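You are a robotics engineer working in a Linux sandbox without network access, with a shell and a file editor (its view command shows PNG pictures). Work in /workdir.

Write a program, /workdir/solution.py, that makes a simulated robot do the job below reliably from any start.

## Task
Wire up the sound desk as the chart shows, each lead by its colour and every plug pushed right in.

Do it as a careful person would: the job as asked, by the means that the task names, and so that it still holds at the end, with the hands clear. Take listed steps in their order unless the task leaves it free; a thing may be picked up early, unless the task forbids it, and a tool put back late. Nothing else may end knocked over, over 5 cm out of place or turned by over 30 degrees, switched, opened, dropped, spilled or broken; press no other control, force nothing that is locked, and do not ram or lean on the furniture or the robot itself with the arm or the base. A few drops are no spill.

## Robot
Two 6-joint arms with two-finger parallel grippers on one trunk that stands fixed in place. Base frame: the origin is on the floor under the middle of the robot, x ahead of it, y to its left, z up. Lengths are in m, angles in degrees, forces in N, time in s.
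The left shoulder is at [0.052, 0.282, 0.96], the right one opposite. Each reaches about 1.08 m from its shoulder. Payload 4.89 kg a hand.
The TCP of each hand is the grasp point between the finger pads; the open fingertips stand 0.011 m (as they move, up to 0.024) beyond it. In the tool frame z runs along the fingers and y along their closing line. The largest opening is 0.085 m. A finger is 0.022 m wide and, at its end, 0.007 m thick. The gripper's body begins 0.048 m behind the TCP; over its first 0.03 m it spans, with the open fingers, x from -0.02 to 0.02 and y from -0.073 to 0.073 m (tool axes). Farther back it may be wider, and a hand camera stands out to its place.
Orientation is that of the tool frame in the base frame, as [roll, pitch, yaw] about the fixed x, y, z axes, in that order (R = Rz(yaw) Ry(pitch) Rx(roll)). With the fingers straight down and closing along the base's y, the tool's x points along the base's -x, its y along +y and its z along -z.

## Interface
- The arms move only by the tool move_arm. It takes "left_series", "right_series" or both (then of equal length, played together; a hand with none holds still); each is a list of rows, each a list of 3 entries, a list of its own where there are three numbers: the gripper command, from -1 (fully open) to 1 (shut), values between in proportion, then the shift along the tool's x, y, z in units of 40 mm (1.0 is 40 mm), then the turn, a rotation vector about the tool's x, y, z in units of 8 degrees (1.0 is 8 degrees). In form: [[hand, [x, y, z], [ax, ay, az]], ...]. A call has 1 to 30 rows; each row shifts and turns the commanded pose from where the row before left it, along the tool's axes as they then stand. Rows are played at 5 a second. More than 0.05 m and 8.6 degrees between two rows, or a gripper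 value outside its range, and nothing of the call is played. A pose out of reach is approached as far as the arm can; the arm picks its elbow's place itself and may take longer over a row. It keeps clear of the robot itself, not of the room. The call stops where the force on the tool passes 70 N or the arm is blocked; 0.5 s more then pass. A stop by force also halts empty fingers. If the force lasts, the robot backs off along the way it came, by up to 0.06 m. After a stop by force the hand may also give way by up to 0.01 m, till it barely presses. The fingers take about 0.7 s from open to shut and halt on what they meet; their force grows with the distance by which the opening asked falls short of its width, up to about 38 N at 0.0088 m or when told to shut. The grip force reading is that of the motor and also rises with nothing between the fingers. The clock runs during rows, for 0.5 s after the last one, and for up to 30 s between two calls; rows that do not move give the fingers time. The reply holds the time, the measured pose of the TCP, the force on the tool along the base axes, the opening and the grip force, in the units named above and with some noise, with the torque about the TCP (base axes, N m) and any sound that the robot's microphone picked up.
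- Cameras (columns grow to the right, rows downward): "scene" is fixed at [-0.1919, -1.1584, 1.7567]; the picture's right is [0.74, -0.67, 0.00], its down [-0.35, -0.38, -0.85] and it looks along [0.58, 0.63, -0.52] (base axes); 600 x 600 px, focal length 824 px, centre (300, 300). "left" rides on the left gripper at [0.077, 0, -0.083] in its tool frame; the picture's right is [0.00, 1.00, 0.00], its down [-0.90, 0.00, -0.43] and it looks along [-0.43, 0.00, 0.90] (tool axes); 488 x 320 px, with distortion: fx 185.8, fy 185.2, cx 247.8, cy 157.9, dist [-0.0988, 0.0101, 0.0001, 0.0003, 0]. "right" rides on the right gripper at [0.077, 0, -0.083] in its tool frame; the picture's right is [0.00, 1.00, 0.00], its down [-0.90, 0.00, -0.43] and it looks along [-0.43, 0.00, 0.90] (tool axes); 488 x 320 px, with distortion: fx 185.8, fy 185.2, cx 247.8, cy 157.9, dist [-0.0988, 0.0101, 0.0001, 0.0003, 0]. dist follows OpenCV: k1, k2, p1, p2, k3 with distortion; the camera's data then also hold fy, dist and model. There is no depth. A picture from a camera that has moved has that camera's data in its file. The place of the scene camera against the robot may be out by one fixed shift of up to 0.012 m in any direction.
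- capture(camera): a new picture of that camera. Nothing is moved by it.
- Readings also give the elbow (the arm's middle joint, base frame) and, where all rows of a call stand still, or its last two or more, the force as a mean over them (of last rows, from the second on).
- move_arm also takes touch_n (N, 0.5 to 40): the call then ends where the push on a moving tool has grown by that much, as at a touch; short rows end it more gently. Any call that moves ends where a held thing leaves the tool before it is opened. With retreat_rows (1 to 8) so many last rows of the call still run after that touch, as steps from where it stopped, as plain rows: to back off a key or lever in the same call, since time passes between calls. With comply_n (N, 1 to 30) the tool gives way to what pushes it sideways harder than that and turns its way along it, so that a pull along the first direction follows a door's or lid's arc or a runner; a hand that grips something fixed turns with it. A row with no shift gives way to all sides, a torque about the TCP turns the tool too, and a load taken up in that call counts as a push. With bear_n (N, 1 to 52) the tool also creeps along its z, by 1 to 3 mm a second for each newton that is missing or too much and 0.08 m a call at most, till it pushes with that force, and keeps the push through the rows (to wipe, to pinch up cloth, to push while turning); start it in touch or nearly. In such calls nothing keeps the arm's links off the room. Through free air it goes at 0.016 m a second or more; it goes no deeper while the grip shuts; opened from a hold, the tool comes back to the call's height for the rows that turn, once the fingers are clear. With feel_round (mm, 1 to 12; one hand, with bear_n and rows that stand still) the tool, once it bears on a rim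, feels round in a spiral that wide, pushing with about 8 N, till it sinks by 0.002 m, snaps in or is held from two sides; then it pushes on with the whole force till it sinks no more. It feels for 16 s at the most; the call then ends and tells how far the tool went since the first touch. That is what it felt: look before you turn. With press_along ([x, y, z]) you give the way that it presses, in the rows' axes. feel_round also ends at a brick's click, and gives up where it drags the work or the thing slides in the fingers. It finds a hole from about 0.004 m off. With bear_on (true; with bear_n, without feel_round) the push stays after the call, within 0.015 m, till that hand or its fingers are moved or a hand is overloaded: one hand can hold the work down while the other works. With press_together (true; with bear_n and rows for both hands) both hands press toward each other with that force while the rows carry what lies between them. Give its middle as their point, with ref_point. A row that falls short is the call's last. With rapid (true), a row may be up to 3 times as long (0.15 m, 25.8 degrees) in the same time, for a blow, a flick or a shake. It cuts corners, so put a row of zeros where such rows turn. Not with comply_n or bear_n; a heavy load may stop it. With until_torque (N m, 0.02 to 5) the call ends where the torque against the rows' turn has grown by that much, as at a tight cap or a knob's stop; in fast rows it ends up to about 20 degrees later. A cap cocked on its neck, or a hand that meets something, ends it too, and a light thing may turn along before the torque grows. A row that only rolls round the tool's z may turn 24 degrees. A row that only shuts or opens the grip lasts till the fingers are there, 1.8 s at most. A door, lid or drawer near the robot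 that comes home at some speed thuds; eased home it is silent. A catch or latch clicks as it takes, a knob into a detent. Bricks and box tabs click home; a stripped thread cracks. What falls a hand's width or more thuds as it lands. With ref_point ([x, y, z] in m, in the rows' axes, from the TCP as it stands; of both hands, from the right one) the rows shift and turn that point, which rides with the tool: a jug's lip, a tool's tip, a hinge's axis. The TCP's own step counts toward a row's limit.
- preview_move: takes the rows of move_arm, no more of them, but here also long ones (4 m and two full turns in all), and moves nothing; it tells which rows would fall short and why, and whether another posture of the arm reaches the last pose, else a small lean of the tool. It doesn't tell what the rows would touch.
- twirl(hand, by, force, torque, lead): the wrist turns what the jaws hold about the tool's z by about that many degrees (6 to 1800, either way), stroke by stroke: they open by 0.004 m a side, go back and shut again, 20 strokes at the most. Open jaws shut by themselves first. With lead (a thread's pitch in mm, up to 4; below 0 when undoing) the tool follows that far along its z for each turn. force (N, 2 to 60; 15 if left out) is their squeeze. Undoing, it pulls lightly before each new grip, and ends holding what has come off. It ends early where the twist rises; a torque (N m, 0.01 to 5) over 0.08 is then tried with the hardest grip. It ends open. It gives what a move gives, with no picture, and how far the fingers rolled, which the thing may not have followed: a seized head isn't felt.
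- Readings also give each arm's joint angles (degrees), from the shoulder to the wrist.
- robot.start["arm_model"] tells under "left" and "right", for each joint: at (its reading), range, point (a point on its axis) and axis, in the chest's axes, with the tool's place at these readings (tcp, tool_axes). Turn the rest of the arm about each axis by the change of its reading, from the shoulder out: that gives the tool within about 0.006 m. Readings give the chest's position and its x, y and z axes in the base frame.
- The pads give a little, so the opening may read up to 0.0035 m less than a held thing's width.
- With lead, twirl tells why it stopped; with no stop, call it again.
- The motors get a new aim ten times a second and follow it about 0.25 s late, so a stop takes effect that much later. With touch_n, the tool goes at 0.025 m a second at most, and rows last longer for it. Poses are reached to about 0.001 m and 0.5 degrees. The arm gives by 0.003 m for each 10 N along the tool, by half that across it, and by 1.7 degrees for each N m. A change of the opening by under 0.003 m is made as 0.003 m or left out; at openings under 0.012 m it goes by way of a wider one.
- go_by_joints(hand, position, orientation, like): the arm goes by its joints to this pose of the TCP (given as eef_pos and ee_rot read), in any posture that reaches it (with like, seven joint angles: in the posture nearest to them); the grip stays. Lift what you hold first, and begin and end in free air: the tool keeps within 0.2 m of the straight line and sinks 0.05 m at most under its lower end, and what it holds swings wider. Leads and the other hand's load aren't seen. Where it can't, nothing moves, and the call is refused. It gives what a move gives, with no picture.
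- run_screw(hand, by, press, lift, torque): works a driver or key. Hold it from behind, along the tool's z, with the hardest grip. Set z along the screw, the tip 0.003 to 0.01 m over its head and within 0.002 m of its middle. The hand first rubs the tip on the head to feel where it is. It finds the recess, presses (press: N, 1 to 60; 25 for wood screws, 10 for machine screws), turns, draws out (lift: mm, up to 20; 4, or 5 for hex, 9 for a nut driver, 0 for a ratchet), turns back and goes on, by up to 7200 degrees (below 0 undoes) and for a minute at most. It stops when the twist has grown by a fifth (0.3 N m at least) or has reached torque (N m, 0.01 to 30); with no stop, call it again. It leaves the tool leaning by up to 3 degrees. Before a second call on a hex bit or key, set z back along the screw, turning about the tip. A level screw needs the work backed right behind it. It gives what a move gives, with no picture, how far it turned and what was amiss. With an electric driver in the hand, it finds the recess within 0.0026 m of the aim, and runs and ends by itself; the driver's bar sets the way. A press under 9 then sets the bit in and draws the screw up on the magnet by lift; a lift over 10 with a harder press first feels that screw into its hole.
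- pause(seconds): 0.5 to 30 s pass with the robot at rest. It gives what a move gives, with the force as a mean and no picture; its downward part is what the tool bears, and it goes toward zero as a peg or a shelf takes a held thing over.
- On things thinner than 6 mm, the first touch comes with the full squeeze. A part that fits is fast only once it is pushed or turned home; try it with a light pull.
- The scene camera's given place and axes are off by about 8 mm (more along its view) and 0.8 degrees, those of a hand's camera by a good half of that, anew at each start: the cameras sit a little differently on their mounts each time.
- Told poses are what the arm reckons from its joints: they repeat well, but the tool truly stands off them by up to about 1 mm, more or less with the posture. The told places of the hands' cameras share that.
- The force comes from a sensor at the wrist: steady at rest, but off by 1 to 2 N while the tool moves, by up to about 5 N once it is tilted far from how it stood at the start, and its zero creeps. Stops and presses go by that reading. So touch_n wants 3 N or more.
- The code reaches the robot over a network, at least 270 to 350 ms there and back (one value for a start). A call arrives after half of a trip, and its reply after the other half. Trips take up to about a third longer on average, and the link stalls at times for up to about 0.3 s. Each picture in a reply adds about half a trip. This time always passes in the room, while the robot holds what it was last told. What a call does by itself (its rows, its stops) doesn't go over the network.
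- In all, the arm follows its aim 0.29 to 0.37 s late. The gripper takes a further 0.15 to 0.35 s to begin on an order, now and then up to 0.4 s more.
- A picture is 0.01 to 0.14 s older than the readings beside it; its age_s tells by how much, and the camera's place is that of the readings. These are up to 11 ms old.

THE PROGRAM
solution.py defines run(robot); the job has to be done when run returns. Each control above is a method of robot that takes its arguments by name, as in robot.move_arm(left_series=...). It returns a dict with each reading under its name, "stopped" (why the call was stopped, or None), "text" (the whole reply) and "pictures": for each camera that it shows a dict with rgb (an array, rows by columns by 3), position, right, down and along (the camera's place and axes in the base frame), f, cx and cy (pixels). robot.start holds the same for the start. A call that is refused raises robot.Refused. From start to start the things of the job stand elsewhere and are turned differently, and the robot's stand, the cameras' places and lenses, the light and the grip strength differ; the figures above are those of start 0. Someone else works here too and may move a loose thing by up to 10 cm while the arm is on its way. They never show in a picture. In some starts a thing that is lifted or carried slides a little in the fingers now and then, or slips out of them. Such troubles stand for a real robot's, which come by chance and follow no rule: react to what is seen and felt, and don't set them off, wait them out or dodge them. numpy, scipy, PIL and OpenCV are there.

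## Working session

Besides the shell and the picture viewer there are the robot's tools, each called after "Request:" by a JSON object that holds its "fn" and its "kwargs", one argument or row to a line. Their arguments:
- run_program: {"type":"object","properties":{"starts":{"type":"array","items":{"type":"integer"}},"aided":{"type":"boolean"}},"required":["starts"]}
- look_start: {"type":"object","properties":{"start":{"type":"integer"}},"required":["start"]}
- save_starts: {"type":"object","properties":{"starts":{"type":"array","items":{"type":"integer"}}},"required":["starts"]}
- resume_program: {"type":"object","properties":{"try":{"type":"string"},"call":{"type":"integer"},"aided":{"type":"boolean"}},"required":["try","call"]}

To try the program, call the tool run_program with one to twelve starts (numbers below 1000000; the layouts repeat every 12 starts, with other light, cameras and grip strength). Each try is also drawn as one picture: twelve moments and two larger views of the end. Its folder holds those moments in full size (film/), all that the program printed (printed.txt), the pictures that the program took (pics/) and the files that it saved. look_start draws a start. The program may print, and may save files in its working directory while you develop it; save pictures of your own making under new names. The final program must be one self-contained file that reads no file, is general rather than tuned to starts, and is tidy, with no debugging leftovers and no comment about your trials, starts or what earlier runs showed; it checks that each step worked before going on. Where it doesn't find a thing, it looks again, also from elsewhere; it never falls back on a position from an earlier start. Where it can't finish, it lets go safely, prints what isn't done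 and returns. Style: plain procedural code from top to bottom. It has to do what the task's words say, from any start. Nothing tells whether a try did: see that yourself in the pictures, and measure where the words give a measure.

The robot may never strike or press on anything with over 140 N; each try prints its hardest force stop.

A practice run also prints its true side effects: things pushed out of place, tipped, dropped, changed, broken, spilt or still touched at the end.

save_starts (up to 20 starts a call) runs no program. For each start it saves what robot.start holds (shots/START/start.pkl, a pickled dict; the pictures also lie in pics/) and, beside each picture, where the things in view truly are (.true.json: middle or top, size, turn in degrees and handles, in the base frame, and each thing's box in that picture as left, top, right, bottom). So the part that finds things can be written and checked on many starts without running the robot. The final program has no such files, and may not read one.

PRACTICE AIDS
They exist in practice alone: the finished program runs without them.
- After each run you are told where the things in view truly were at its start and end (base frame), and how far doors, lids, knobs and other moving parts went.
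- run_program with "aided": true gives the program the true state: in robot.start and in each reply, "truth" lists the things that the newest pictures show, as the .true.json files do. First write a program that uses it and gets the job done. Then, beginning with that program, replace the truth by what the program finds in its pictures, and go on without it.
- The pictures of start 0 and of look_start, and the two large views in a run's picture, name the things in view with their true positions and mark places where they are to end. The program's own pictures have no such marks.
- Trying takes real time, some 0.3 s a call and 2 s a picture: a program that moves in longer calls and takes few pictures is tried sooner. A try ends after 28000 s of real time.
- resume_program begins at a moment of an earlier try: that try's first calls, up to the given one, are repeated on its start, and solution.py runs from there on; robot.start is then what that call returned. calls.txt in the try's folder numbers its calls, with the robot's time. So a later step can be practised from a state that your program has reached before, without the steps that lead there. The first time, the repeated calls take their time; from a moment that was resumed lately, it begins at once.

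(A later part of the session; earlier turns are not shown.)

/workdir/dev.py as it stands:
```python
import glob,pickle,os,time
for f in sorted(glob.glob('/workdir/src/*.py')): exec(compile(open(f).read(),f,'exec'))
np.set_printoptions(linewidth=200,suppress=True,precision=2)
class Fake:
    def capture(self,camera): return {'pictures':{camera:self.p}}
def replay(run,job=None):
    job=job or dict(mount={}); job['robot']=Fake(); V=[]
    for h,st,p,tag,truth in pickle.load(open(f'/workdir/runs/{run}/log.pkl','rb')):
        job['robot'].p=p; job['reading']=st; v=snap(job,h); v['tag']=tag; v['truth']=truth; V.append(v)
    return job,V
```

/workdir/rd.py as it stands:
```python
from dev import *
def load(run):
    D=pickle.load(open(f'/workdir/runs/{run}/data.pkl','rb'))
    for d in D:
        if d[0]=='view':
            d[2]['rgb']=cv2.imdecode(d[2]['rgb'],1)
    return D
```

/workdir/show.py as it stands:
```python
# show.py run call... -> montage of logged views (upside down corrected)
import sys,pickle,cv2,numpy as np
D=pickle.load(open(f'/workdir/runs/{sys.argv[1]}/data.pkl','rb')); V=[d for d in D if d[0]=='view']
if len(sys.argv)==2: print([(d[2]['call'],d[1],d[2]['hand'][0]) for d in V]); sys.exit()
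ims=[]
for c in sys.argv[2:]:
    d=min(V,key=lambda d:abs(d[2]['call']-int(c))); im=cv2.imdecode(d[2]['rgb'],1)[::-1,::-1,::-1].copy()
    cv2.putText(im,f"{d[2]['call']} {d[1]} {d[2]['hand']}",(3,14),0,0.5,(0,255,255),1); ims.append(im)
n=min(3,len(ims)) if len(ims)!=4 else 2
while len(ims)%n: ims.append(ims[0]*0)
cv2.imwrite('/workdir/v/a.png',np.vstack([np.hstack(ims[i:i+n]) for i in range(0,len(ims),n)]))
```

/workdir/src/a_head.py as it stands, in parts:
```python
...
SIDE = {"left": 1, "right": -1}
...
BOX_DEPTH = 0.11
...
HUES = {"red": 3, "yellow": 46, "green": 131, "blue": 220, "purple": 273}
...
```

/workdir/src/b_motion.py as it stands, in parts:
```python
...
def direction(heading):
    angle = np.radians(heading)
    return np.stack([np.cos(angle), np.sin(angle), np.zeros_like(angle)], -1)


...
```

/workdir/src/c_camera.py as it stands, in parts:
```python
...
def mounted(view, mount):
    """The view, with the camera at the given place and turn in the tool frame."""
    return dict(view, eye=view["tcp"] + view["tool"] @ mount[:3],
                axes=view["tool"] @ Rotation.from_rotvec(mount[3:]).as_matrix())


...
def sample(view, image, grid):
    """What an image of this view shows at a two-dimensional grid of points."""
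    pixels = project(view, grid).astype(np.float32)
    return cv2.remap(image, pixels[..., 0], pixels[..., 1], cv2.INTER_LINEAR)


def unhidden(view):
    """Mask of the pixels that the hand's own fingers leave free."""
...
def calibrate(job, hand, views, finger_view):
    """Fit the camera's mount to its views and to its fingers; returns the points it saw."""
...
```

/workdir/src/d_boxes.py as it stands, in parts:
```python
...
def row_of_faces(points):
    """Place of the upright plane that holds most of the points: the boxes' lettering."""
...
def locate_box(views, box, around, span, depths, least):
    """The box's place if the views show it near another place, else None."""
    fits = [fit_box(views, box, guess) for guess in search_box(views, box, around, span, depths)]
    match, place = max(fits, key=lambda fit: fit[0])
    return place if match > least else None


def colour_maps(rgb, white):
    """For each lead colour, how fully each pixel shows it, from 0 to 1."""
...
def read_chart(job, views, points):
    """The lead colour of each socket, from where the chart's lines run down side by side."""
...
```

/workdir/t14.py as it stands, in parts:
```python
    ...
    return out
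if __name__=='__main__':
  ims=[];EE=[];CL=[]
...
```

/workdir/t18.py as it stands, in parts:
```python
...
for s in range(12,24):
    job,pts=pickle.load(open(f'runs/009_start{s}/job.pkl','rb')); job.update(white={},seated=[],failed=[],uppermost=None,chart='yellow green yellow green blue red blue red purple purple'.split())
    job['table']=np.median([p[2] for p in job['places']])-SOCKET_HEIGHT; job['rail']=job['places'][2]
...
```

```bash
cd /workdir && cat src/g_actions.py src/h_run.py
```

```text
# ---------------------------------------------------------------- looking

def parked(hand):
    return np.array([0.55, 0.45 * SIDE[hand], 1.02, 0, 0, 0])


def go_over(job, hand, pose):
    """Go to a pose from in front of the boxes, while the other hand makes room."""
    before = moved(pose, x=min(job["rail"][0] - 0.09 - pose[0], 0), z=0.02)
    partner = partner_of(hand)
    go(job, {hand: [before, pose], partner: [parked(partner)]}, rest=2)


def look_with_both(job, x, left, right, z, heading, tilt):
    """Views of both cameras, the right hand's heading being the left one's mirrored."""
    go(job, {"left": [np.array([x, left, z, heading, tilt, 0])],
             "right": [np.array([x, right, z, -heading, tilt, 0])]}, rest=2)
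    return [snap(job, hand) for hand in SIDE]


def look_down(job, troubles):
    """Views of the whole table; after each trouble they are taken from somewhere else."""
    back, apart = ((0.11, 0.25), (0.1, 0.3), (0.1, 0.2))[troubles % 3]
    left, right = (side * np.clip(apart + side * job["rail"][1], 0.15, 0.42) for side in (1, -1))
    job["opening"] = {hand: 0 for hand in SIDE}
    return look_with_both(job, job["rail"][0] - back, left, right, job["table"] + 0.23, 0, -6)


def look_at_faces(job, x, y):
    """Views of the boxes' faces, from three places of each hand along the row."""
    job["opening"] = {hand: OPEN for hand in SIDE}
    return [view for left in (0.28, 0.14, 0)
            for view in look_with_both(job, x, y + left, y + left - 0.28, 0.86, 0, 20)]


def survey(job, nudge):
    """Calibrate the cameras, and find the boxes, the chart and the table."""
    job["opening"] = {hand: OPEN for hand in SIDE}
    fingers = look_with_both(job, 0.64 + nudge, 0.28, -0.28, 0.87, 0, 0)
    views = look_at_faces(job, 0.78 - abs(nudge), nudge)
    views += look_with_both(job, 0.8 - abs(nudge), 0.27, -0.27, 0.93 + nudge, -30, 35)
    views += look_with_both(job, 0.85 - abs(nudge), 0.14, -0.14, 0.97 + nudge, 0, 52)
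    points = np.vstack([calibrate(job, hand, views[index::2], fingers[index])
                        for index, hand in enumerate(SIDE)])
    views = [mounted(view, job["mount"][view["hand"]]) for view in views]
    row = row_of_faces(points)
    job["places"] = [locate_box(views[:6], box, row, 0.42, np.arange(-0.04, 0.01, 0.004), 0.67)
                     for box in range(len(BOXES))]
    for box, place in enumerate(job["places"]):
        if place is None:
            raise RuntimeError("the %s is not found" % BOXES[box][0])
    job["rail"] = np.median(job["places"], axis=0)
    job["table"] = job["rail"][2] - SOCKET_HEIGHT
    job["chart"] = read_chart(job, views[6:], points)
    if job["chart"] is None:
        raise RuntimeError("the chart cannot be read")
    measure_table(job, look_down(job, 0))


def look_at_box(job, hand, box, y):
    """Measure a box afresh from close by, with the hand that is to work on it near that y."""
    job["opening"][hand] = OPEN
    place, views = job["places"][box], []
    for aside in (0.025, -0.025):
        pose = np.array([place[0] - 0.085, y + aside, job["table"] + 0.115, 0, 20, 0])
        go(job, {hand: [pose]}, rest=2) if views else go_over(job, hand, pose)
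        views.append(snap(job, hand))
    found = locate_box(views, box, place, 0.008, np.arange(-0.008, 0.03, 0.003), 0.55)
    if found is None:
        found = locate_box(views, box, place, 0.12, np.arange(-0.1, 0.03, 0.004), 0.67)
    if found is None:
        raise RuntimeError("the %s is not seen where it stood" % BOXES[box][0])
    job["places"][box] = found
    return views


def doubtful_sockets(job):
    """Look at all boxes; returns the sockets in which no plug is seen to be right in."""
    views = look_at_faces(job, job["rail"][0] - 0.085, job["rail"][1])
    for box, place in enumerate(job["places"]):
        found = locate_box(views, box, place, 0.008, np.arange(-0.012, 0.012, 0.003), 0.55)
        job["places"][box] = place if found is None else found
    standouts = [plug_standout(job, views, socket) for socket in range(len(SOCKETS))]
    return [socket for socket, out in enumerate(standouts) if out is None or out > RIGHT_IN]


# ---------------------------------------------------------------- handling

def off_rail(job, box):
    """How far the more forward corner of a box's face stands ahead of the row."""
    return ((job["rail"][:3] - box_corners(job, box)) @ direction(job["rail"][3])).max()


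def back_up(job, hand, socket):
    """Slide a socket's box back against the rail, which then holds it while the plug goes in."""
    job["opening"][hand] = 0.03
    pose = np.r_[socket_at(job, socket), job["rail"][3], 20, 0]
    pose[:3] += axes_of(pose) @ [0.011, 0, -fingertip(0.03)]
    go(job, {hand: [moved(along(pose, -0.015), z=0.03), along(pose, -0.01)]})
    tare(job, hand)
    press(job, hand, along(pose, off_rail(job, SOCKETS[socket][0])), lambda short: 18)
    move(job, {hand: [along(pose, -0.012), moved(along(pose, -0.015), z=0.04)]})


def pick_up(job, step):
    """Look at a grip from close by, and take hold of it."""
    hand, colour = step["hand"], step["colour"]
    job["opening"][hand] = GRIP_OPENING
    go_over(job, hand, moved(grip_pose(step, step["grip"]), z=0.07))
    picture = table_picture(job, [snap(job, hand)], step["grip"] - 0.09, step["grip"] + 0.09, 0.0007)
    leads = leads_in(job, picture)
    grips = leads[colour]["plugs"]
    if step["is_plug"]:
        grips = [plug - np.r_[CLOSE_LOOK_BIAS * direction(plug[3]), 0] for plug in grips]
    else:
        grips = [np.r_[point, step["grip"][3]] for point in nearby_middle(leads[colour], step)]
    grips = [grip for grip in grips if np.linalg.norm((grip - step["grip"])[:2]) < 0.015
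             and abs(wrap(grip[3] - step["grip"][3])) < 25]
    if not grips:
        raise RuntimeError("the %s lead is not where it was seen" % colour)
    step["grip"] = grips[0]
    if finger_room(job, leads, step) < LEAST_ROOM:
        raise RuntimeError("there is no room for the fingers at the %s lead" % colour)

    pose = grip_pose(step, step["grip"])
    go(job, {hand: [moved(pose, z=0.04), moved(pose, z=0.008)]}, step=0.02)
    move(job, {hand: [moved(pose, z=-0.006)]}, step=0.003, touch_n=3)
    height = pose_of(job, hand)[2] + 0.0008
    if height > pose[2] + 0.004:
        raise RuntimeError("the fingers came down on something at the %s lead" % colour)
    pose[2] = height
    go(job, {hand: [pose]})
    width = set_fingers(job, hand, 0)
    if not (0.012 < width < 0.0155 if step["is_plug"] else 0.001 < width < 0.006):
        raise RuntimeError("the fingers did not close on the %s lead alone" % colour)
    job["uppermost"] = colour


def nearby_middle(lead, step):
    near = np.linalg.norm((lead["points"] - step["grip"][:3])[:, :2], axis=1) < 0.012
    return [lead["points"][near].mean(0)] if near.any() else []


def holds(job, hand):
    return job["opening"][hand] == 0 and job["reading"][hand + "_width"] > 0.001


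def carry(job, hand, waypoints, step=0.025):
    """Move what a hand holds, and check that it still holds it."""
    width = job["reading"][hand + "_width"]
    go(job, {hand: waypoints}, step=step)
    if job["reading"][hand + "_width"] < width - 0.003:
        raise RuntimeError("the lead slipped out of the %s hand" % hand)


def hoist(job, hand):
    """Draw a lead by its plug from under the others until it hangs free; stops if it is caught."""
    now = pose_of(job, hand)
    hanging = hanging_pose(job, [job["low"][0] + 0.11, now[1]])
    carry(job, hand, [moved(now, z=0.03), moved(hanging, z=0.1 - HANGING_LENGTH)])
    go(job, {hand: [moved(hanging, z=0.035)]}, step=0.025, touch_n=4)


def lay_out(job, hand, rest, goal):
    """Set the hanging plug of a lead down, and lay the lead from there in an arc to a goal."""
    hanging = hanging_pose(job, landing_of(rest))
    carry(job, hand, [moved(hanging, z=0.035)], step=0.02)
    carry(job, hand, [hanging], step=0.005)
    path = []
    for share in np.linspace(0.1, 1, 10):
        pose = hanging + share * (goal - hanging)
        pose[:2] = hanging[:2] + np.sin(share * np.pi / 2) * (goal - hanging)[:2]
        pose[2] = goal[2] + np.cos(share * np.pi / 2) * (hanging - goal)[2]
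        path.append(pose)
    carry(job, hand, path)


def put_down(job, hand, pose):
    """Set what a hand holds on the table and let go of it."""
    carry(job, hand, [moved(pose, z=0.008)])
    move(job, {hand: [moved(pose, z=-0.004)]}, step=0.003, touch_n=3)
    set_fingers(job, hand, GRIP_OPENING)


def tare(job, hand):
    job["zero"] = np.array(job["reading"][hand + "_contact_force"])


def press(job, hand, aim, limit):
    """Advance to a pose in short steps that give way sideways, till the push passes a limit.

    The limit is a function of the way that is left. Returns the push, and whether a plug clicked.
    """
    forward, clicks = direction(aim[3]), job["clicks"]
    for _ in range(24):
        force = job["reading"][hand + "_contact_force"] - job["zero"]
        push, short = -force @ forward, short_of(job, hand, aim)
        spare = (SEATING_PUSH if job["clicks"] > clicks else limit(short)) - push
        if short < -0.006 or spare < 0:
            break
        ahead = min(0.001 + 0.00033 * spare, 0.003) * forward
        give = 0.00025 * (force + push * forward + [0, 0, 0.06 * push])
        move(job, {hand: [moved(pose_of(job, hand), *(ahead + give))]})
    move(job, {hand: [along(pose_of(job, hand), -0.00035 * push)]})
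    return push, job["clicks"] > clicks


def start_plug(job, hand, socket):
    """Feel for the face and the hole with the held plug; returns the pose that would seat it."""
    home = plug_pose(seated_plug(job, socket))
    carry(job, hand, [along(moved(home, y=0.005), -PIN - 0.014)])
    tare(job, hand)
    if not move(job, {hand: [along(pose_of(job, hand), 0.026)]}, step=0.002, touch_n=4):
        raise RuntimeError("the plug does not touch %s" % socket_name(socket))
    home = along(home, PIN - short_of(job, hand, home))
    for left, up in HOLE_SEARCH:
        aim = moved(home, y=left / 1000, z=up / 1000)
        for _ in range(2):
            carry(job, hand, [along(aim, -PIN - 0.005)], step=0.015)
        move(job, {hand: [along(aim, 0.007 - PIN)]}, step=0.002, touch_n=4)
        if short_of(job, hand, aim) < PIN - 0.0008:
            press(job, hand, along(aim, -0.012), lambda short: 8)
        if short_of(job, hand, aim) < PIN - 0.004:
            return home
    raise RuntimeError("the hole of %s was not found" % socket_name(socket))


def work_in(job, hand, socket, home):
    """Push the held plug in as far as the grip bears; where it binds, tilt it about its tip."""
    turn, mouth = np.copysign(2.5, (pose_of(job, hand) - home)[2]), socket_at(job, socket)
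    for attempt in range(14):
        before = short_of(job, hand, home)
        press(job, hand, along(home, -0.012), lambda short: 11)
        if short_of(job, hand, home) < 0.015:
            return
        now = pose_of(job, hand)
        if attempt and short_of(job, hand, home) > before - 0.0003 or abs(now[4] - GRIP_TILT) > 12:
            turn = -turn
        pose = now + [0, 0, 0, 0, turn, 0]
        pose[:3] = mouth + axes_of(pose) @ axes_of(now).T @ (now[:3] - mouth)
        move(job, {hand: [pose]})
    raise RuntimeError("the plug binds in %s" % socket_name(socket))


def short_of(job, hand, pose):
    """How far the fingertips still have to go along a pose's heading."""
    now = pose_of(job, hand)
    return ((pose - now)[:3] + 0.02 * (axes_of(pose) - axes_of(now))[:, 2]) @ direction(pose[3])


def push_home(job, hand, socket, standout):
    """Push a plug that sits in its socket right in, with the fingertips behind its barrel."""
    home = pushing_pose(job, socket)
    set_fingers(job, hand, 0.02)
    go(job, {hand: [along(home, -standout - 0.006)]}, step=0.015)
    set_fingers(job, hand, 0.0105)
    tare(job, hand)
    push, clicked = press(job, hand, home,
                          lambda short: DETENT_PUSH if 0.002 < short < 0.018 else SEATING_PUSH)
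    short = short_of(job, hand, home)
    move(job, {hand: [along(pose_of(job, hand), -0.006)]})
    if not (push > 12 and (clicked or abs(short) < 0.002)):
        raise RuntimeError("the plug did not go home in %s" % socket_name(socket))


def secure(job, socket):
    """Look from close by whether a socket holds its plug, and push that home if it stands out."""
    y = socket_at(job, socket)[1]
    hand = "left" if y > 0 else "right"
    standout = plug_standout(job, look_at_box(job, hand, SOCKETS[socket][0], y), socket)
    job["seated"] = [other for other in job["seated"] if other != socket]
    if standout is not None:
        job["opening"][hand] = 0.03
        go(job, {hand: [moved(along(pushing_pose(job, socket), -standout - 0.006), z=0.03)]})
        if standout > 0.018:
            home = plug_pose(seated_plug(job, socket))
            job["refuge"] = np.r_[home[0] - 0.12, y, job["table"] + BARREL_RADIUS, 0]
            go(job, {hand: [moved(along(home, -standout), z=-0.004)]}, step=0.015)
            tare(job, hand)
            set_fingers(job, hand, 0)
            work_in(job, hand, socket, home)
            standout = short_of(job, hand, home)
        job["seated"].append(socket)
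        push_home(job, hand, socket, standout)
    job["unsure"].remove(socket)


def take_step(job, step):
    hand, socket, rest = step["hand"], step["socket"], step["rest"]
    if socket is None:
        goal = moved(grip_pose(step, step["spot"]), z=0.03)
    else:
        box, y = SOCKETS[socket][0], socket_at(job, socket)[1]
        look_at_box(job, hand, box, y)
        if off_rail(job, box) > 0.003:
            back_up(job, hand, socket)
            look_at_box(job, hand, box, y)
        goal = moved(along(plug_pose(seated_plug(job, socket)), -0.055), z=0.03)

    job["refuge"] = step["grip"]
    pick_up(job, step)
    if rest is None:
        now = pose_of(job, hand)
        carry(job, hand, [moved(now, z=goal[2] - now[2]), goal])
    else:
        hoist(job, hand)
        side = -np.sign(rest[3])
        job["refuge"] = np.r_[rest[:3] + [0, 0.3 * side, 0], 90 * side]
        lay_out(job, hand, rest, goal)

    if socket is None:
        put_down(job, hand, grip_pose(step, step["spot"]))
    else:
        job["unsure"].append(socket)
        home = start_plug(job, hand, socket)
        work_in(job, hand, socket, home)
        job["seated"].append(socket)
        push_home(job, hand, socket, short_of(job, hand, home))
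        job["unsure"].remove(socket)


def let_go(job, hand):
    """Put down in a safe place what a hand may still hold, and lift the hand clear."""
    now = pose_of(job, hand)
    if "low" not in job or now[2] > job["table"] + 0.1 and not holds(job, hand):
        return
    if holds(job, hand) and now[2] > job["table"] + 0.035:
        pose = plug_pose(job["refuge"])
        move(job, {hand: [moved(now, x=-0.03), moved(now, x=-0.04, z=0.03), moved(pose, z=0.05),
                          moved(pose, z=0.008)]}, step=0.025)
        move(job, {hand: [moved(pose, z=-0.004)]}, step=0.003, touch_n=3)
    if job["opening"][hand] < GRIP_OPENING:
        set_fingers(job, hand, GRIP_OPENING)
    now = pose_of(job, hand)
    move(job, {hand: [moved(now, z=job["table"] + 0.17 - now[2])]})


# ---------------------------------------------------------------- the job

def advance(job):
    """Do the next thing that the job needs."""
    if "low" not in job:
        survey(job, (0, -0.02, 0.015)[job["troubles"] % 3])
    elif job["unsure"]:
        secure(job, job["unsure"][0])
    elif len(job["seated"]) < len(SOCKETS):
        views = look_down(job, job["troubles"])
        step = choose_step(job, table_picture(job, views, job["low"], job["high"], 0.0015))
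        if step is None:
            raise RuntimeError("no loose lead is seen that can be gripped")
        job["checked"] = False
        job["failed"].append(step)
        take_step(job, step)
        job["failed"].pop()
    else:
        job["unsure"] = doubtful_sockets(job)
        job["checked"] = True


def run(robot):
    job = {"robot": robot, "reading": robot.start, "opening": {hand: OPEN for hand in SIDE},
           "mount": {}, "white": {}, "seated": [], "unsure": [], "failed": [], "troubles": 0,
           "clicks": 0, "uppermost": None, "refuge": None, "checked": False}
    for _ in range(MOST_STEPS):
        try:
            advance(job)
        except (RuntimeError, robot.Refused) as trouble:
            print("Setback:", trouble)
            job["troubles"] += 1
            job["unsure"] = job["unsure"][1:] + job["unsure"][:1]
        for hand in SIDE:
            let_go(job, hand)
        done = job["checked"] and not job["unsure"] and len(job["seated"]) == len(SOCKETS)
        if done or job["troubles"] == MOST_TROUBLES:
            break

    job["opening"] = {hand: OPEN for hand in SIDE}
    move(job, {hand: [parked(hand)] for hand in SIDE})
    missing = [socket_name(socket) for socket in range(len(SOCKETS))
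               if socket not in job["seated"] or socket in job["unsure"]]
    print("All plugs are in." if done else "Not done: " + (", ".join(missing) or "the last check"))
```

```bash
cd /workdir && cat src/e_leads.py src/f_plan.py
```

```text
# ---------------------------------------------------------------- leads
# A plug is [x, y, z, heading]: the middle of its barrel, and where its pin points.

def level_grid(job, low, high, cell):
    """Points over a rectangle of the table, at the height of a lying plug's axis."""
    xs, ys = np.meshgrid(np.arange(low[0], high[0], cell), np.arange(low[1], high[1], cell),
                         indexing="ij")
    return np.stack([xs, ys, np.full_like(xs, job["table"] + BARREL_RADIUS)], -1)


def table_border(view, start, heading):
    """Where the table's top ends, going from a point on it along a heading."""
    far, aside = np.meshgrid(np.arange(0, 0.6, 0.001), np.linspace(-0.12, 0.12, 41))
    grid = start + far[..., None] * direction(heading) + aside[..., None] * direction(heading + 90)
    profile = np.percentile(sample(view, view["rgb"].mean(2), grid), 70, axis=0)
    profile = profile[:np.flatnonzero(profile > 0)[-1] - 10]
    drop = profile[:-6] - profile[6:]
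    return grid[20, 3 + drop.argmax() if drop.max() > 0.1 * np.median(profile) else len(drop)]


def measure_table(job, views):
    """Find the table's near edge and its sides, and the colour that each camera gives its top."""
    fronts, sides = [], []
    for view in views:
        start = np.array([job["rail"][0] - 0.15, view["eye"][1], job["table"]])
        fronts.append(table_border(view, start, 180)[0])
        sides.append(table_border(view, start, 90 * SIDE[view["hand"]])[1])
        top = sample(view, view["rgb"], level_grid(job, start - 0.1, start + 0.1, 0.002))
        job["white"][view["hand"]] = np.median(top, axis=(0, 1))
    job["low"] = np.array([max(fronts), min(sides)])
    job["high"] = np.array([job["rail"][0] + 0.2, max(sides)])


def table_margin(job, points):
    """How far each point lies inside the table's edges."""
    return np.minimum(points[..., :2] - job["low"], job["high"] - points[..., :2]).min(-1)


def seated_plug(job, socket):
    heading = job["places"][SOCKETS[socket][0]][3]
    return np.r_[socket_at(job, socket) - BARREL_END * direction(heading), heading]


def plug_points(plug, first=-BOOT_END, last=PIN_END):
    """Points that cover a stretch of a plug."""
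    along, aside = np.meshgrid(np.linspace(first, last, 12), (-0.006, 0.006))
    return (plug[:3] + along.reshape(-1, 1) * direction(plug[3])
            + aside.reshape(-1, 1) * direction(plug[3] + 90))


def table_picture(job, views, low, high, cell):
    """The lead colours and the brightness on a rectangle of the table, as seen from above."""
    grid = level_grid(job, low, high, cell)
    bodies = [box_corners(job, box) for box in range(len(BOXES))]
    bodies += [plug_points(seated_plug(job, socket), -BARREL_END, BARREL_END) + [0, 0, rise]
               for socket in job["seated"] for rise in (-0.004, 0.006)]
    picture = {"grid": grid, "cell": cell, "eyes": np.full(grid.shape, 9.0),
               "layers": {name: np.zeros(grid.shape[:2], np.float32) for name in [*HUES, "grey"]}}
    for view in views:
        eye, hidden = view["eye"], np.zeros(grid.shape[:2], np.uint8)
        for body in bodies:
            spread = (eye[2] - grid[0, 0, 2]) / np.maximum(eye[2] - body[:, 2:], 0.01)
            cells = (eye + (body - eye) * spread - grid[0, 0])[:, 1::-1] / cell
            cv2.fillConvexPoly(hidden, cv2.convexHull(cells.round().astype(np.int32)), 1)
        hidden = cv2.dilate(hidden, np.ones((round(0.003 / cell) * 2 + 1,) * 2, np.uint8))
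        take = ((hidden == 0) & (sample(view, unhidden(view), grid) > 0.99)
                & (table_margin(job, grid) > 0.002) & ((grid - eye) @ view["axes"][:, 2] > 0.02)
                & (np.linalg.norm(grid - eye, axis=2) < np.linalg.norm(grid - picture["eyes"], axis=2)))
        white = job["white"][view["hand"]]
        layers = colour_maps(view["rgb"], white)
        layers["grey"] = (view["rgb"].mean(2) / white.mean()).astype(np.float32)
        for name, layer in layers.items():
            picture["layers"][name][take] = sample(view, layer, grid)[take]
        picture["eyes"][take] = eye
    return picture


def value_at(picture, layer, points):
    cells = (points - picture["grid"][0, 0])[..., :2] / picture["cell"]
    return map_coordinates(picture["layers"][layer], np.moveaxis(cells, -1, 0), order=1)


def fit_plug(picture, colour, point):
    """The plug whose barrel best fits a blob of its colour, and how well it fits."""
    along, aside = np.meshgrid(np.linspace(-0.024, 0.024, 33), np.linspace(-0.014, 0.014, 21))
    shape = standard(np.clip((0.019 - abs(along)) / 0.004, 0, 1)
                     * np.clip((0.0095 - abs(aside)) / 0.003, 0, 1))
    units = np.array([0.001, 0.001, 4])

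    def match(guess):
        x, y, heading = guess * units
        points = ([x, y, 0] + along[..., None] * direction(heading)
                  + aside[..., None] * direction(heading + 90))
        return (standard(value_at(picture, colour, points)) * shape).sum()

    guess = max((np.r_[point[:2], heading] / units for heading in range(0, 180, 15)), key=match)
    best = minimize(lambda guess: -match(guess), guess, method="Nelder-Mead",
                    options={"initial_simplex": guess + np.eye(4, 3), "xatol": 0.05, "fatol": 1e-4})
    x, y, heading = best.x * units
    centre = np.array([x, y, point[2]])

    def tail(heading):
        boot = centre - np.linspace(0.018, 0.023, 4)[:, None] * direction(heading)
        fan = direction(heading + np.linspace(-30, 30, 9))[:, None]
        cord = boot[-1] - np.linspace(0.005, 0.03, 12)[:, None] * fan
        return value_at(picture, colour, cord).mean(1).max() - value_at(picture, "grey", boot).mean()

    return -best.fun, np.r_[centre, wrap(max(heading, heading + 180, key=tail))]


def find_plugs(picture, colour, count):
    """Up to so many plugs of a colour, the clearest first."""
    blobs = cv2.GaussianBlur(picture["layers"][colour], (0, 0), 0.005 / picture["cell"])
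    found = []
    for _ in range(4 * count):
        row, column = np.unravel_index(blobs.argmax(), blobs.shape)
        if blobs[row, column] < 0.45:
            break
        cv2.circle(blobs, (int(column), int(row)), round(0.02 / picture["cell"]), 0, -1)
        match, plug = fit_plug(picture, colour, picture["grid"][row, column])
        if match > 0.7 and all(np.linalg.norm((plug - other)[:2]) > 0.012 for _, other in found):
            found.append((match, plug))
    return [plug for _, plug in sorted(found, key=lambda entry: -entry[0])[:count]]


def trace_cord(picture, colour, point, heading):
    """Points along a cord, a sixth of a link apart, for as far as it can be followed."""
    points, misses, turns = [point], 0, np.arange(-32, 33, 4)
    while len(points) <= 6 * LINKS - 2 and misses < 4:
        ahead = points[-1] + np.linspace(0.004, 0.022, 10)[:, None, None] * direction(heading + turns)
        seen = np.average(value_at(picture, colour, ahead), axis=0, weights=np.linspace(2, 1, 10))
        best = (seen - abs(turns) / 300).argmax()
        misses = misses + 1 if seen[best] < 0.2 else 0
        heading += turns[best]
        points.append(points[-1] + LINK / 6 * direction(heading))
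    return np.array(points[:len(points) - misses])


def cord_points(job, picture, colour):
    """Where a colour lies on the table; a cord is raised near a plug that is plugged in."""
    _, patches, sizes, _ = cv2.connectedComponentsWithStats(
        (picture["layers"][colour] > 0.3).astype(np.uint8))
    shown = (patches > 0) & (sizes[patches, cv2.CC_STAT_AREA] * picture["cell"] ** 2 > 2e-5)
    seen, eyes = picture["grid"][shown], picture["eyes"][shown]
    points = seen
    ends = [seated_plug(job, socket) for socket in job["seated"] if job["chart"][socket] == colour]
    for _ in range(2 if ends else 0):
        distance = np.min([np.linalg.norm((points - end[:3])[:, :2], axis=1) for end in ends], 0)
        height = np.interp(distance, (0.06, 0.17), (SOCKET_HEIGHT - BARREL_RADIUS, 0))
        points = seen + (eyes - seen) * (height / (eyes - seen)[:, 2])[:, None]
    return np.vstack([points] + [plug_points(end, -0.04, BARREL_END) for end in ends])


def sockets_of(job, colour):
    """The filled and the empty sockets that the chart gives to a colour."""
    sockets = [socket for socket in range(len(SOCKETS)) if job["chart"][socket] == colour]
    return ([socket for socket in sockets if socket in job["seated"]],
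            [socket for socket in sockets if socket not in job["seated"]])


def leads_in(job, picture):
    """For each colour, its loose plugs and all points that its lead covers."""
    leads = {}
    for colour in HUES:
        plugs = find_plugs(picture, colour, len(sockets_of(job, colour)[1]))
        points = [cord_points(job, picture, colour)] + [plug_points(plug) for plug in plugs]
        leads[colour] = {"plugs": plugs, "points": np.vstack(points)}
    return leads


def plug_standout(job, views, socket):
    """How far the plug in a socket stands out from home, or None if no plug shows there."""
    seat, colour = seated_plug(job, socket), job["chart"][socket]
    forward, readings = direction(seat[3]), []
    outs, offsets = np.arange(-0.004, 0.026, 0.0005), np.r_[-7:-1, 1:9] / 1000
    for view in views:
        sight = np.cross(forward, np.cross(view["eye"] - seat[:3], forward))
        line = (seat[:3] + 0.0045 * sight / np.linalg.norm(sight)
                + (offsets - outs[:, None] - BARREL_END)[..., None] * forward)
        if sample(view, unhidden(view), line).min() < 1:
            continue
        white = job["white"][view["hand"]]
        barrel = sample(view, colour_maps(view["rgb"], white)[colour], line[:, 6:]).mean(1)
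        boot = sample(view, (view["rgb"] / white).max(2), line[:, :6]).mean(1)
        bright = sample(view, (view["rgb"] / white).max(2), line[:, 6:]).mean(1)
        score = barrel * (1 - boot / np.maximum(bright, 0.05))
        readings.append((score.max(), outs[score.argmax()]))
    score, out = max(readings, default=(0, None))
    return out if score > 0.35 else None


# ---------------------------------------------------------------- choosing the next step
# A grip is a plug, or a point of a cord with the cord's heading there. A step names the hand
# and its grip, the socket or the spot that this goes to, and, if the whole lead is to be
# lifted, the resting place of its other plug.

def plug_pose(plug, tilt=GRIP_TILT):
    """The pose in which the fingertips hold a plug by its barrel."""
    pose = np.r_[plug, tilt, 0]
    pose[:3] += axes_of(pose) @ [0.0024, 0, -0.0196]
    return pose


def grip_pose(step, grip):
    return plug_pose(grip) if step["is_plug"] else np.r_[grip + [0, 0, 0.0165, 0], 0, 0]


def hanging_pose(job, point):
    """The pose in which a lead hangs from its plug, with the other pin on the table at a point."""
    return np.r_[point[0] + HANGING_BEHIND, point[1], job["table"] + HANGING_LENGTH, 0, 50, 0]


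def landing_of(rest):
    """Where the pin of a hanging plug has to come down for that plug to come to rest there."""
    return rest[:3] + 0.06 * direction(rest[3])


def pushing_pose(job, socket):
    """The pose in which the fingertips stand behind the barrel of a plug that is right in."""
    return moved(along(np.r_[seated_plug(job, socket), 10, 0], -0.0292), z=0.014)


def reaches_socket(job, hand, socket):
    return reaches(hand, along(pushing_pose(job, socket), 0.008))[0]


def hand_points(pose):
    """Points that outline the gripper and its camera, with the fingers ready to grip."""
    sections = [(0.011, 0.019, 0.017), (0.017, 0.044, -0.027), (0.02, 0.05, -0.041),
                (0.05, 0.04, -0.08), (0.05, 0.045, -0.18)]
    rings = [corners_of(np.linspace(-x, x, 5), np.linspace(-y, y, 7), (z,)) for x, y, z in sections]
    outline = np.vstack([*np.linspace(rings[:-1], rings[1:], 5).reshape(-1, 35, 3),
                         corners_of((0.05, 0.105), (-0.03, 0, 0.03), (-0.06,))])
    return pose[:3] + outline @ axes_of(pose).T


def other_leads(leads, colours):
    return np.vstack([lead["points"] for colour, lead in leads.items() if colour not in colours]
                     + [np.zeros((1, 3))])


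def finger_room(job, leads, step):
    """The gap between the gripper and all that it is not meant to take hold of."""
    grip, own = step["grip"], leads[step["colour"]]["points"]
    along, aside = (abs((own - grip[:3]) @ direction(grip[3] + turn)) for turn in (0, 90))
    things = np.vstack([own[(aside > 0.012) | (along > 0.05)], other_leads(leads, [step["colour"]])])
    hand = hand_points(grip_pose(step, grip))
    return min(cKDTree(things).query(hand)[0].min(), box_gap(job, hand).min())


def spot_cost(job, clutter, plug):
    """How bad a place is for a plug to lie in: near other leads, the boxes or an edge."""
    points = plug_points(plug)
    room = min(clutter.query(points)[0].min(), box_gap(job, points).min() - 0.04)
    margin = table_margin(job, points).min()
    return 4 * max(1 - room / 0.06, 0) ** 2 + 8 * max(1 - margin / 0.06, 0) ** 2


def beside(job, socket, other, angle, distance):
    """A lying plug in front of a socket, towards the side of its lead's other socket."""
    seat = seated_plug(job, socket)
    heading = wrap(180 - angle * np.sign(socket_at(job, other)[1] - seat[1]))
    return np.r_[seat[:2] + distance * direction(heading)[:2], job["table"] + BARREL_RADIUS, heading]


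def can_finish(job, plug, socket):
    return any(reaches(hand, moved(plug_pose(plug), z=0.12))[0]
               and reaches_socket(job, hand, socket) for hand in SIDE)


def first_ends(job, clutter, colour, hand):
    """The ways in which a hand can lay out a loose lead and plug in the end that it holds."""
    for socket, other in permutations(sockets_of(job, colour)[1]):
        for angle in range(45, 80, 5):
            rest = beside(job, socket, other, angle, LAID_LENGTH)
            if (reaches_socket(job, hand, socket) and can_finish(job, rest, other)
                    and reaches(hand, hanging_pose(job, landing_of(rest)))[0]):
                yield {"cost": spot_cost(job, clutter, rest), "socket": socket, "rest": rest}


def hand_overs(job, clutter, colour, hand):
    """The ways in which a hand can lay out a loose lead for the other hand to plug in."""
    partner = partner_of(hand)
    later = min((way["cost"] for way in first_ends(job, clutter, colour, partner)), default=9)
    for x in job["low"][0] + np.arange(0.05, 0.2, 0.02):
        for y in np.arange(-0.15, 0.16, 0.05):
            spot = np.array([x, y, job["table"] + BARREL_RADIUS, 90 * SIDE[partner]])
            rest = np.r_[spot[:3] - LINKS * LINK * direction(spot[3]), -spot[3]]
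            if (reaches(hand, [plug_pose(spot), hanging_pose(job, landing_of(rest))]).all()
                    and reaches(partner, plug_pose(spot))[0]):
                cost = spot_cost(job, clutter, spot) + spot_cost(job, clutter, rest) / 2
                yield {"cost": 1 + later + cost + abs(y), "spot": spot, "rest": rest}


def shifts(job, clutter, step):
    """The ways of moving a grip to the free table, nearer to where its plug can be plugged in."""
    filled, empty = sockets_of(job, step["colour"])
    grip, slack = step["grip"], LAID_LENGTH - step["from_plug"]
    if filled:
        spots = [beside(job, filled[0], empty[0], angle, share * slack)
                 for angle in range(-70, 80, 10) for share in (0.7, 0.85, 1)]
    else:
        spots = [np.array([job["low"][0] + x, grip[1] + y, grip[2], grip[3]])
                 for x in (0.07, 0.1, 0.13) for y in (-0.1, -0.05, 0, 0.05, 0.1)]
    for spot in spots:
        if reaches(step["hand"], grip_pose(step, spot))[0]:
            useless = filled and not can_finish(job, spot, empty[0])
            way = np.linalg.norm((spot - grip)[:2])
            yield {"cost": 6 + spot_cost(job, clutter, spot) + 3 * bool(useless) + 2 * (way < 0.04)
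                   + way + 10 * step["from_plug"], "spot": spot}


def grips_of(job, picture, leads, colour):
    """The loose plugs of a lead and places on its cord, each with its distance from the plug."""
    grips, filled = [], sockets_of(job, colour)[0]
    ends = [(plug, False) for plug in leads[colour]["plugs"]]
    for plug, seated in ends or [(seated_plug(job, socket), True) for socket in filled]:
        start = np.r_[plug[:2], job["table"] + BARREL_RADIUS] - LINK / 3 * direction(plug[3])
        cord = trace_cord(picture, colour, start, plug[3] + 180)
        grips += [] if seated else [(plug, 0)]
        for index in range(15 if seated else 3, min(len(cord) - 1, 33 if seated else 16), 2):
            length = (index + 2) * LINK / 6
            heading = heading_of(cord[index - 1] - cord[index + 1]) + 180 * seated
            grips.append((np.r_[cord[index], wrap(heading)],
                          LINKS * LINK - length if seated else length))
    return grips


def overlay_cost(job, leads, step):
    """How near to a grip another lead lies across this one, and would be lifted with it."""
    colour = step["colour"]
    own = leads[colour]["points"]
    crossed = own[cKDTree(other_leads(leads, [colour])[:, :2]).query(own[:, :2])[0] < 0.005]
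    if colour == job["uppermost"] or len(crossed) == 0:
        return 0
    return 6 * max(1 - np.linalg.norm(crossed - step["grip"][:3], axis=1).min() / 0.2, 0)


def steps_for(job, picture, leads, colour):
    """Every step that can be taken with a lead, each with a cost."""
    filled, empty = sockets_of(job, colour)
    clutter = cKDTree(other_leads(leads, [colour]))
    for (grip, from_plug), hand in product(grips_of(job, picture, leads, colour), SIDE):
        step = {"colour": colour, "hand": hand, "grip": grip, "from_plug": from_plug,
                "is_plug": from_plug == 0, "socket": None, "rest": None}
        room = finger_room(job, leads, step)
        if room < LEAST_ROOM or not reaches(hand, moved(grip_pose(step, grip), z=0.09))[0]:
            continue
        cost = 2 * max(1 - room / 0.012, 0) + 10 * (grip[0] - job["low"][0]) * (not filled)
        cost += 3 * sum(failed["colour"] == colour and failed["hand"] == hand
                        and np.linalg.norm((failed["grip"] - grip)[:2]) < 0.02
                        for failed in job["failed"])
        if step["is_plug"] and not filled:
            cost += overlay_cost(job, leads, step)
            ways = [*first_ends(job, clutter, colour, hand), *hand_overs(job, clutter, colour, hand)]
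        elif step["is_plug"] and reaches_socket(job, hand, empty[0]):
            ways = [{"cost": abs(grip[1] - 0.2 * SIDE[hand]), "socket": empty[0]}]
        else:
            ways = shifts(job, clutter, step)
        for way in ways:
            yield {**step, **way, "cost": cost + way["cost"]}


def choose_step(job, picture):
    """The cheapest step; a lead that has been begun is finished before another is touched."""
    leads = leads_in(job, picture)
    steps = [dict(step, cost=step["cost"] + 8 * (colour != job["uppermost"]))
             for colour in HUES if sockets_of(job, colour)[1]
             for step in steps_for(job, picture, leads, colour)]
    return min(steps, key=lambda step: step["cost"], default=None)
```

```bash
cd /workdir && python show.py 022_start31 | cut -c1-600; python - <<'E'
from rd import *
D=load('022_start31')
V=[d for d in D if d[0]=='view']
print(len(V))
print([d[2]['call'] for d in V[:14]])
ims=[d[2]['rgb'][::-1,::-1,::-1] for d in V[8:12]]
cv2.imwrite('v/a.png',cv2.resize(np.vstack([np.hstack(ims[:2]),np.hstack(ims[2:])]),None,fx=1.5,fy=1.5))
E
```

```text
[(2, 'survey', 'l'), (3, 'survey', 'r'), (5, 'survey', 'l'), (6, 'survey', 'r'), (8, 'survey', 'l'), (9, 'survey', 'r'), (11, 'survey', 'l'), (12, 'survey', 'r'), (14, 'survey', 'l'), (15, 'survey', 'r'), (17, 'survey', 'l'), (18, 'survey', 'r'), (20, 'survey', 'l'), (21, 'survey', 'r'), (23, 'survey', 'l'), (24, 'survey', 'r'), (26, 'survey', 'l'), (27, 'survey', 'r'), (29, 'survey', 'l'), (30, 'survey', 'r'), (32, 'survey', 'l'), (33, 'survey', 'r'), (35, 'survey', 'l'), (36, 'survey', 'r'), (38, 'survey', 'l'), (39, 'survey', 'r'), (41, 'survey', 'l'), (42, 'survey', 'r'), (44, 'survey', 'l
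180
[2, 3, 5, 6, 8, 9, 11, 12, 14, 15, 17, 18, 20, 21]
```

View /workdir/v/a.png

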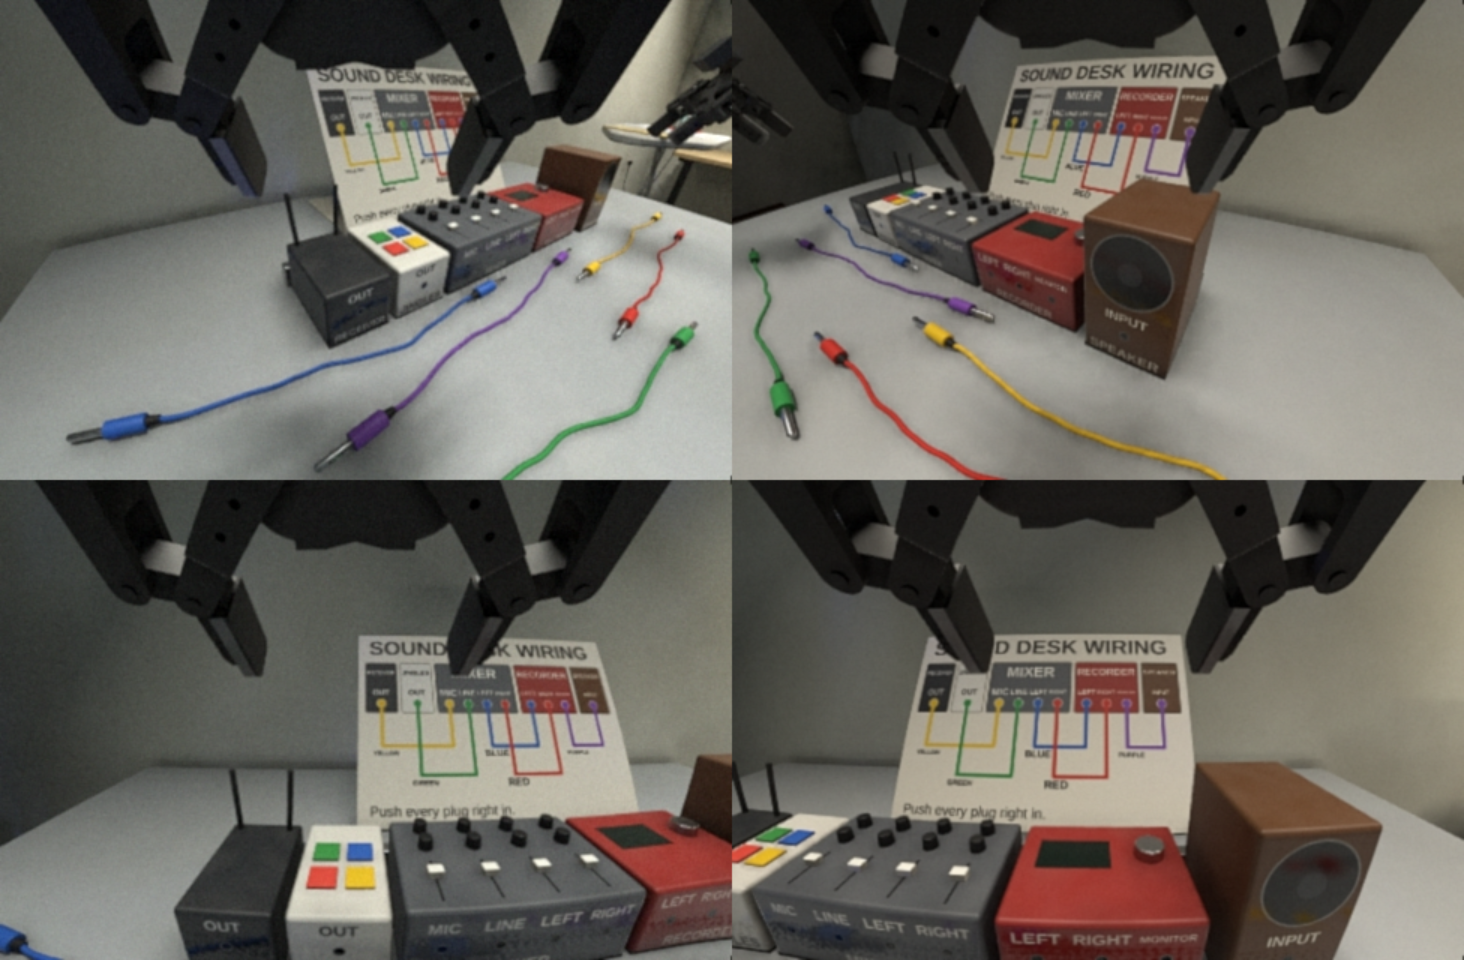

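```bash
cd /workdir && cat > t30.py <<'E'
from rd import *
import sys
def survey_data(run):
    D=load(run); V=[d for d in D if d[0]=='view'][:12]
    views=[d[2] for d in V]; job=dict(V[-1][3]); job['mount']=dict(V[1][3]['mount'])
    fingers=views[:2]; views=views[2:]
    return job,fingers,views
def survey_data9(run):
    job,V=replay(run); return job,V
def prep(job,fingers,views):
    points=np.vstack([calibrate(job,h,views[i::2],fingers[i]) for i,h in enumerate(SIDE)])
    views=[mounted(v,job['mount'][v['hand']]) for v in views]
    row=row_of_faces(points)
    job['places']=[None,None,locate_box(views[:6],2,row,0.42,np.arange(-0.04,0.01,0.004),0.67)]
    return job,views[6:],points
if __name__=='__main__':
    out={}
    for r in sorted(glob.glob('runs/*/data.pkl')):
        r=r.split('/')[1]
        s=r.split('start')[1]
        if s in out: continue
        try:
            job,f,v=survey_data(r)
            if len(v)<10 or abs(f[0]['tcp'][0]-0.64)>0.003: continue
            out[s]=prep(job,f,v); print(r,read_chart(*out[s]))
        except Exception as e: print(r,'ERR',e)
    pickle.dump(out,open('charts.pkl','wb'))
E
python t30.py; python - <<'E'
from dev import *
job,V=replay('009_start19'); print([(v['tag'],v['hand'],v['tcp']) for v in V])
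E
```

```text
010_start13 ('yellow', 'green', 'yellow', 'green', 'blue', 'red', 'blue', 'red', 'purple', 'purple')
012_start14 ('yellow', 'green', 'yellow', 'green', 'blue', 'red', 'blue', 'red', 'purple', 'purple')
015_start12 ('yellow', 'green', 'yellow', 'green', 'blue', 'red', 'blue', 'red', 'purple', 'purple')
015_start21 ('yellow', 'green', 'yellow', 'green', 'blue', 'red', 'blue', 'red', 'purple', 'purple')
015_start23 ('yellow', 'green', 'yellow', 'green', 'blue', 'red', 'blue', 'red', 'purple', 'purple')
020_start15 ('yellow', 'green', 'yellow', 'green', 'blue', 'red', 'blue', 'red', 'purple', 'purple')
020_start16 ('yellow', 'green', 'yellow', 'green', 'blue', 'red', 'blue', 'red', 'purple', 'purple')
020_start17 ('yellow', 'green', 'yellow', 'green', 'blue', 'red', 'blue', 'red', 'purple', 'purple')
020_start18 ('yellow', 'green', 'yellow', 'green', 'blue', 'red', 'blue', 'red', 'purple', 'purple')
022_start24 ('yellow', 'green', 'yellow', 'green', 'blue', 'red', 'blue', 'red', 'purple', 'purple')
022_start26 ('yellow', 'green', 'yellow', 'green', 'blue', 'red', 'blue', 'red', 'purple', 'purple')
022_start31 None
022_start32 ('yellow', 'green', 'yellow', 'green', 'blue', 'red', 'blue', 'red', 'purple', 'purple')
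022_start33 ('yellow', 'green', 'yellow', 'green', 'blue', 'red', 'blue', 'red', 'purple', 'purple')
022_start34 ('yellow', 'green', 'yellow', 'green', 'blue', 'red', 'blue', 'red', 'purple', 'purple')
[('fingers', 'left', array([0.64, 0.28, 0.87])), ('fingers', 'right', array([ 0.64, -0.28,  0.87])), ('f24', 'left', array([0.64, 0.28, 0.87])), ('f24', 'right', array([ 0.64, -0.28,  0.87])), ('survey', 'left', array([0.78, 0.28, 0.86])), ('survey', 'right', array([ 0.78, -0.  ,  0.86])), ('survey', 'left', array([0.78, 0.14, 0.86])), ('survey', 'right', array([ 0.78, -0.14,  0.86])), ('survey', 'left', array([ 0.78, -0.  ,  0.86])), ('survey', 'right', array([ 0.78, -0.28,  0.86])), ('survey', 'left', array([0.8 , 0.27, 0.93])), ('survey', 'right', array([ 0.8 , -0.27,  0.93])), ('survey', 'left', array([0.85, 0.14, 0.97])), ('survey', 'right', array([ 0.85, -0.14,  0.97])), ('over', 'left', array([0.76, 0.25, 0.97])), ('over', 'right', array([ 0.76, -0.25,  0.97]))]
```

```bash
cd /workdir && cat > t31.py <<'E'
from t30 import *
out=pickle.load(open('charts.pkl','rb'))
for s in range(12,24):
    if f'9_{s}' in out: continue
    job,V=replay(f'009_start{s}')
    out[f'9_{s}']=prep(job,V[:2],V[4:14]); out[f'9_{s}'][0].pop('robot')
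pickle.dump(out,open('charts.pkl','wb'))
from collections import Counter
def dbg(job,views,points):
    middle = job["places"][2]
    behind = points[((points - middle[:3]) @ direction(middle[3]) > BOX_DEPTH + 0.02)
                    & (points[:, 2] > middle[2] + 0.02)]
    terms = np.c_[np.ones(len(behind)), behind[:, 1:] - np.median(behind[:, 1:], axis=0)]
    plane = least_squares(lambda plane: terms @ plane - behind[:, 0],
                          [np.median(behind[:, 0]), 0, 0.5], loss="cauchy", f_scale=0.003).x
    ys, zs = np.meshgrid(np.arange(0.28, -0.28, -0.001), np.arange(-0.13, 0.13, 0.002))
    grid = np.stack([plane[0] + plane[1] * ys + plane[2] * zs, ys, zs], -1)
    grid[..., 1:] += np.median(behind[:, 1:], axis=0)
    colours, res,ims = list(HUES), [],[]
    for view in views:
        votes=[]
        middle_of_card = sample(view, view["rgb"], grid[30:-30, 180:-180]).reshape(-1, 3)
        white = np.median(middle_of_card[np.argsort(middle_of_card.min(1))[-3000:]], axis=0)
        maps = colour_maps(view["rgb"], white)
        flat = np.stack([sample(view, maps[colour] * unhidden(view), grid) for colour in colours])
        for row in np.moveaxis(flat, 1, 0):
            ends = np.flatnonzero(np.diff(np.r_[0, row.max(0) > 0.35, 0])).reshape(-1, 2)
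            lines = [colours[row[:, a:b].sum(1).argmax()] for a, b in ends if 2 <= b - a <= 12]
            if sorted(lines) == sorted(colours * 2):
                votes.append(''.join(l[0] for l in lines))
        res.append(dict(Counter(votes)))
        pal=np.array([[255,0,0],[255,255,0],[0,255,0],[0,80,255],[200,0,255]])
        ims.append(np.hstack([sample(view,view['rgb'],grid),np.einsum('cij,ck->ijk',flat,pal).clip(0,255).astype(np.uint8)])[::-1])
    return len(behind),plane,res,np.vstack(ims)
for s in out:
    n,pl,res,im=dbg(*out[s]); print(s,n,pl,res)
    if s=='31': cv2.imwrite('v/a.png',cv2.resize(im[...,::-1],None,fx=1.3,fy=2))
E
python t31.py
```

```text
13 270 [1.08 0.01 0.57] [{}, {}, {'ygygbrbrpp': 20, 'ygygbrbprp': 1}, {'ygygbrbrpp': 12}]
14 296 [1.09 0.15 0.58] [{}, {}, {'ygygbrbrpp': 20}, {}]
12 220 [1.08 0.1  0.58] [{}, {}, {'ygygbrbrpp': 4}, {'ygygbrbrpp': 19}]
21 229 [ 1.09 -0.1   0.57] [{}, {}, {}, {'ygygbrbrpp': 20}]
23 293 [1.08 0.03 0.58] [{}, {}, {'ygygbrbrpp': 16}, {'ygygbrbrpp': 20}]
15 242 [1.09 0.03 0.58] [{}, {}, {'ygygbrbrpp': 20}, {}]
16 236 [1.13 0.   0.57] [{}, {}, {'ygygbrbrpp': 20}, {'ygygbrbrpp': 3}]
17 176 [ 1.11 -0.01  0.57] [{}, {}, {'ygygbrbrpp': 19}, {}]
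18 211 [ 1.1  -0.12  0.59] [{}, {}, {}, {'ygygbrbrpp': 7}]
24 178 [1.09 0.1  0.58] [{}, {}, {'ygygbrbrpp': 20}, {'ygygbrbrpp': 8}]
26 291 [1.09 0.15 0.57] [{}, {}, {'ygygbrbrpp': 20}, {'ygygbrbrpp': 1}]
31 220 [1.1  0.01 0.56] [{}, {}, {}, {'ygygbrbrpp': 2}]
32 228 [1.1  0.06 0.56] [{}, {}, {}, {'ygygbrbrpp': 10}]
33 369 [ 1.09 -0.11  0.58] [{}, {}, {'ygygbrbrpp': 2}, {'ygygbrbrpp': 20}]
34 232 [1.1  0.01 0.57] [{}, {}, {'ygygbrbrpp': 17}, {'ygygbrbrpp': 20}]
9_12 172 [1.09 0.09 0.57] [{}, {}, {'ygygbrbrpp': 4}, {'ygygbrbrpp': 19}]
9_13 285 [1.08 0.   0.57] [{}, {}, {'ygygbrbrpp': 21}, {'ygygbrbrpp': 15}]
9_14 283 [1.09 0.15 0.59] [{}, {}, {'ygygbrbrpp': 19}, {}]
9_15 257 [1.09 0.04 0.59] [{}, {}, {'ygygbrbrpp': 20}, {}]
9_16 214 [1.12 0.01 0.57] [{}, {}, {'ygygbrbrpp': 20}, {'ygygbrbrpp': 6}]
9_17 207 [ 1.11 -0.02  0.57] [{}, {}, {'ygygbrbrpp': 19}, {}]
9_18 248 [ 1.09 -0.11  0.57] [{}, {}, {}, {'ygygbrbrpp': 8}]
9_19 201 [1.1  0.01 0.56] [{}, {}, {'ygygbrbrpp': 20}, {'ygygbrbrpp': 20}]
9_20 225 [1.1  0.06 0.57] [{}, {}, {'ygygbrbrpp': 13}, {'ygygbrbrpp': 3}]
9_21 203 [ 1.09 -0.1   0.58] [{}, {}, {}, {'ygygbrbrpp': 20}]
9_22 205 [1.1  0.01 0.57] [{}, {}, {'ygygbrbrpp': 20}, {}]
9_23 285 [1.08 0.04 0.56] [{}, {}, {'ygygbrbrpp': 17}, {'ygygbrbrpp': 20}]
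```

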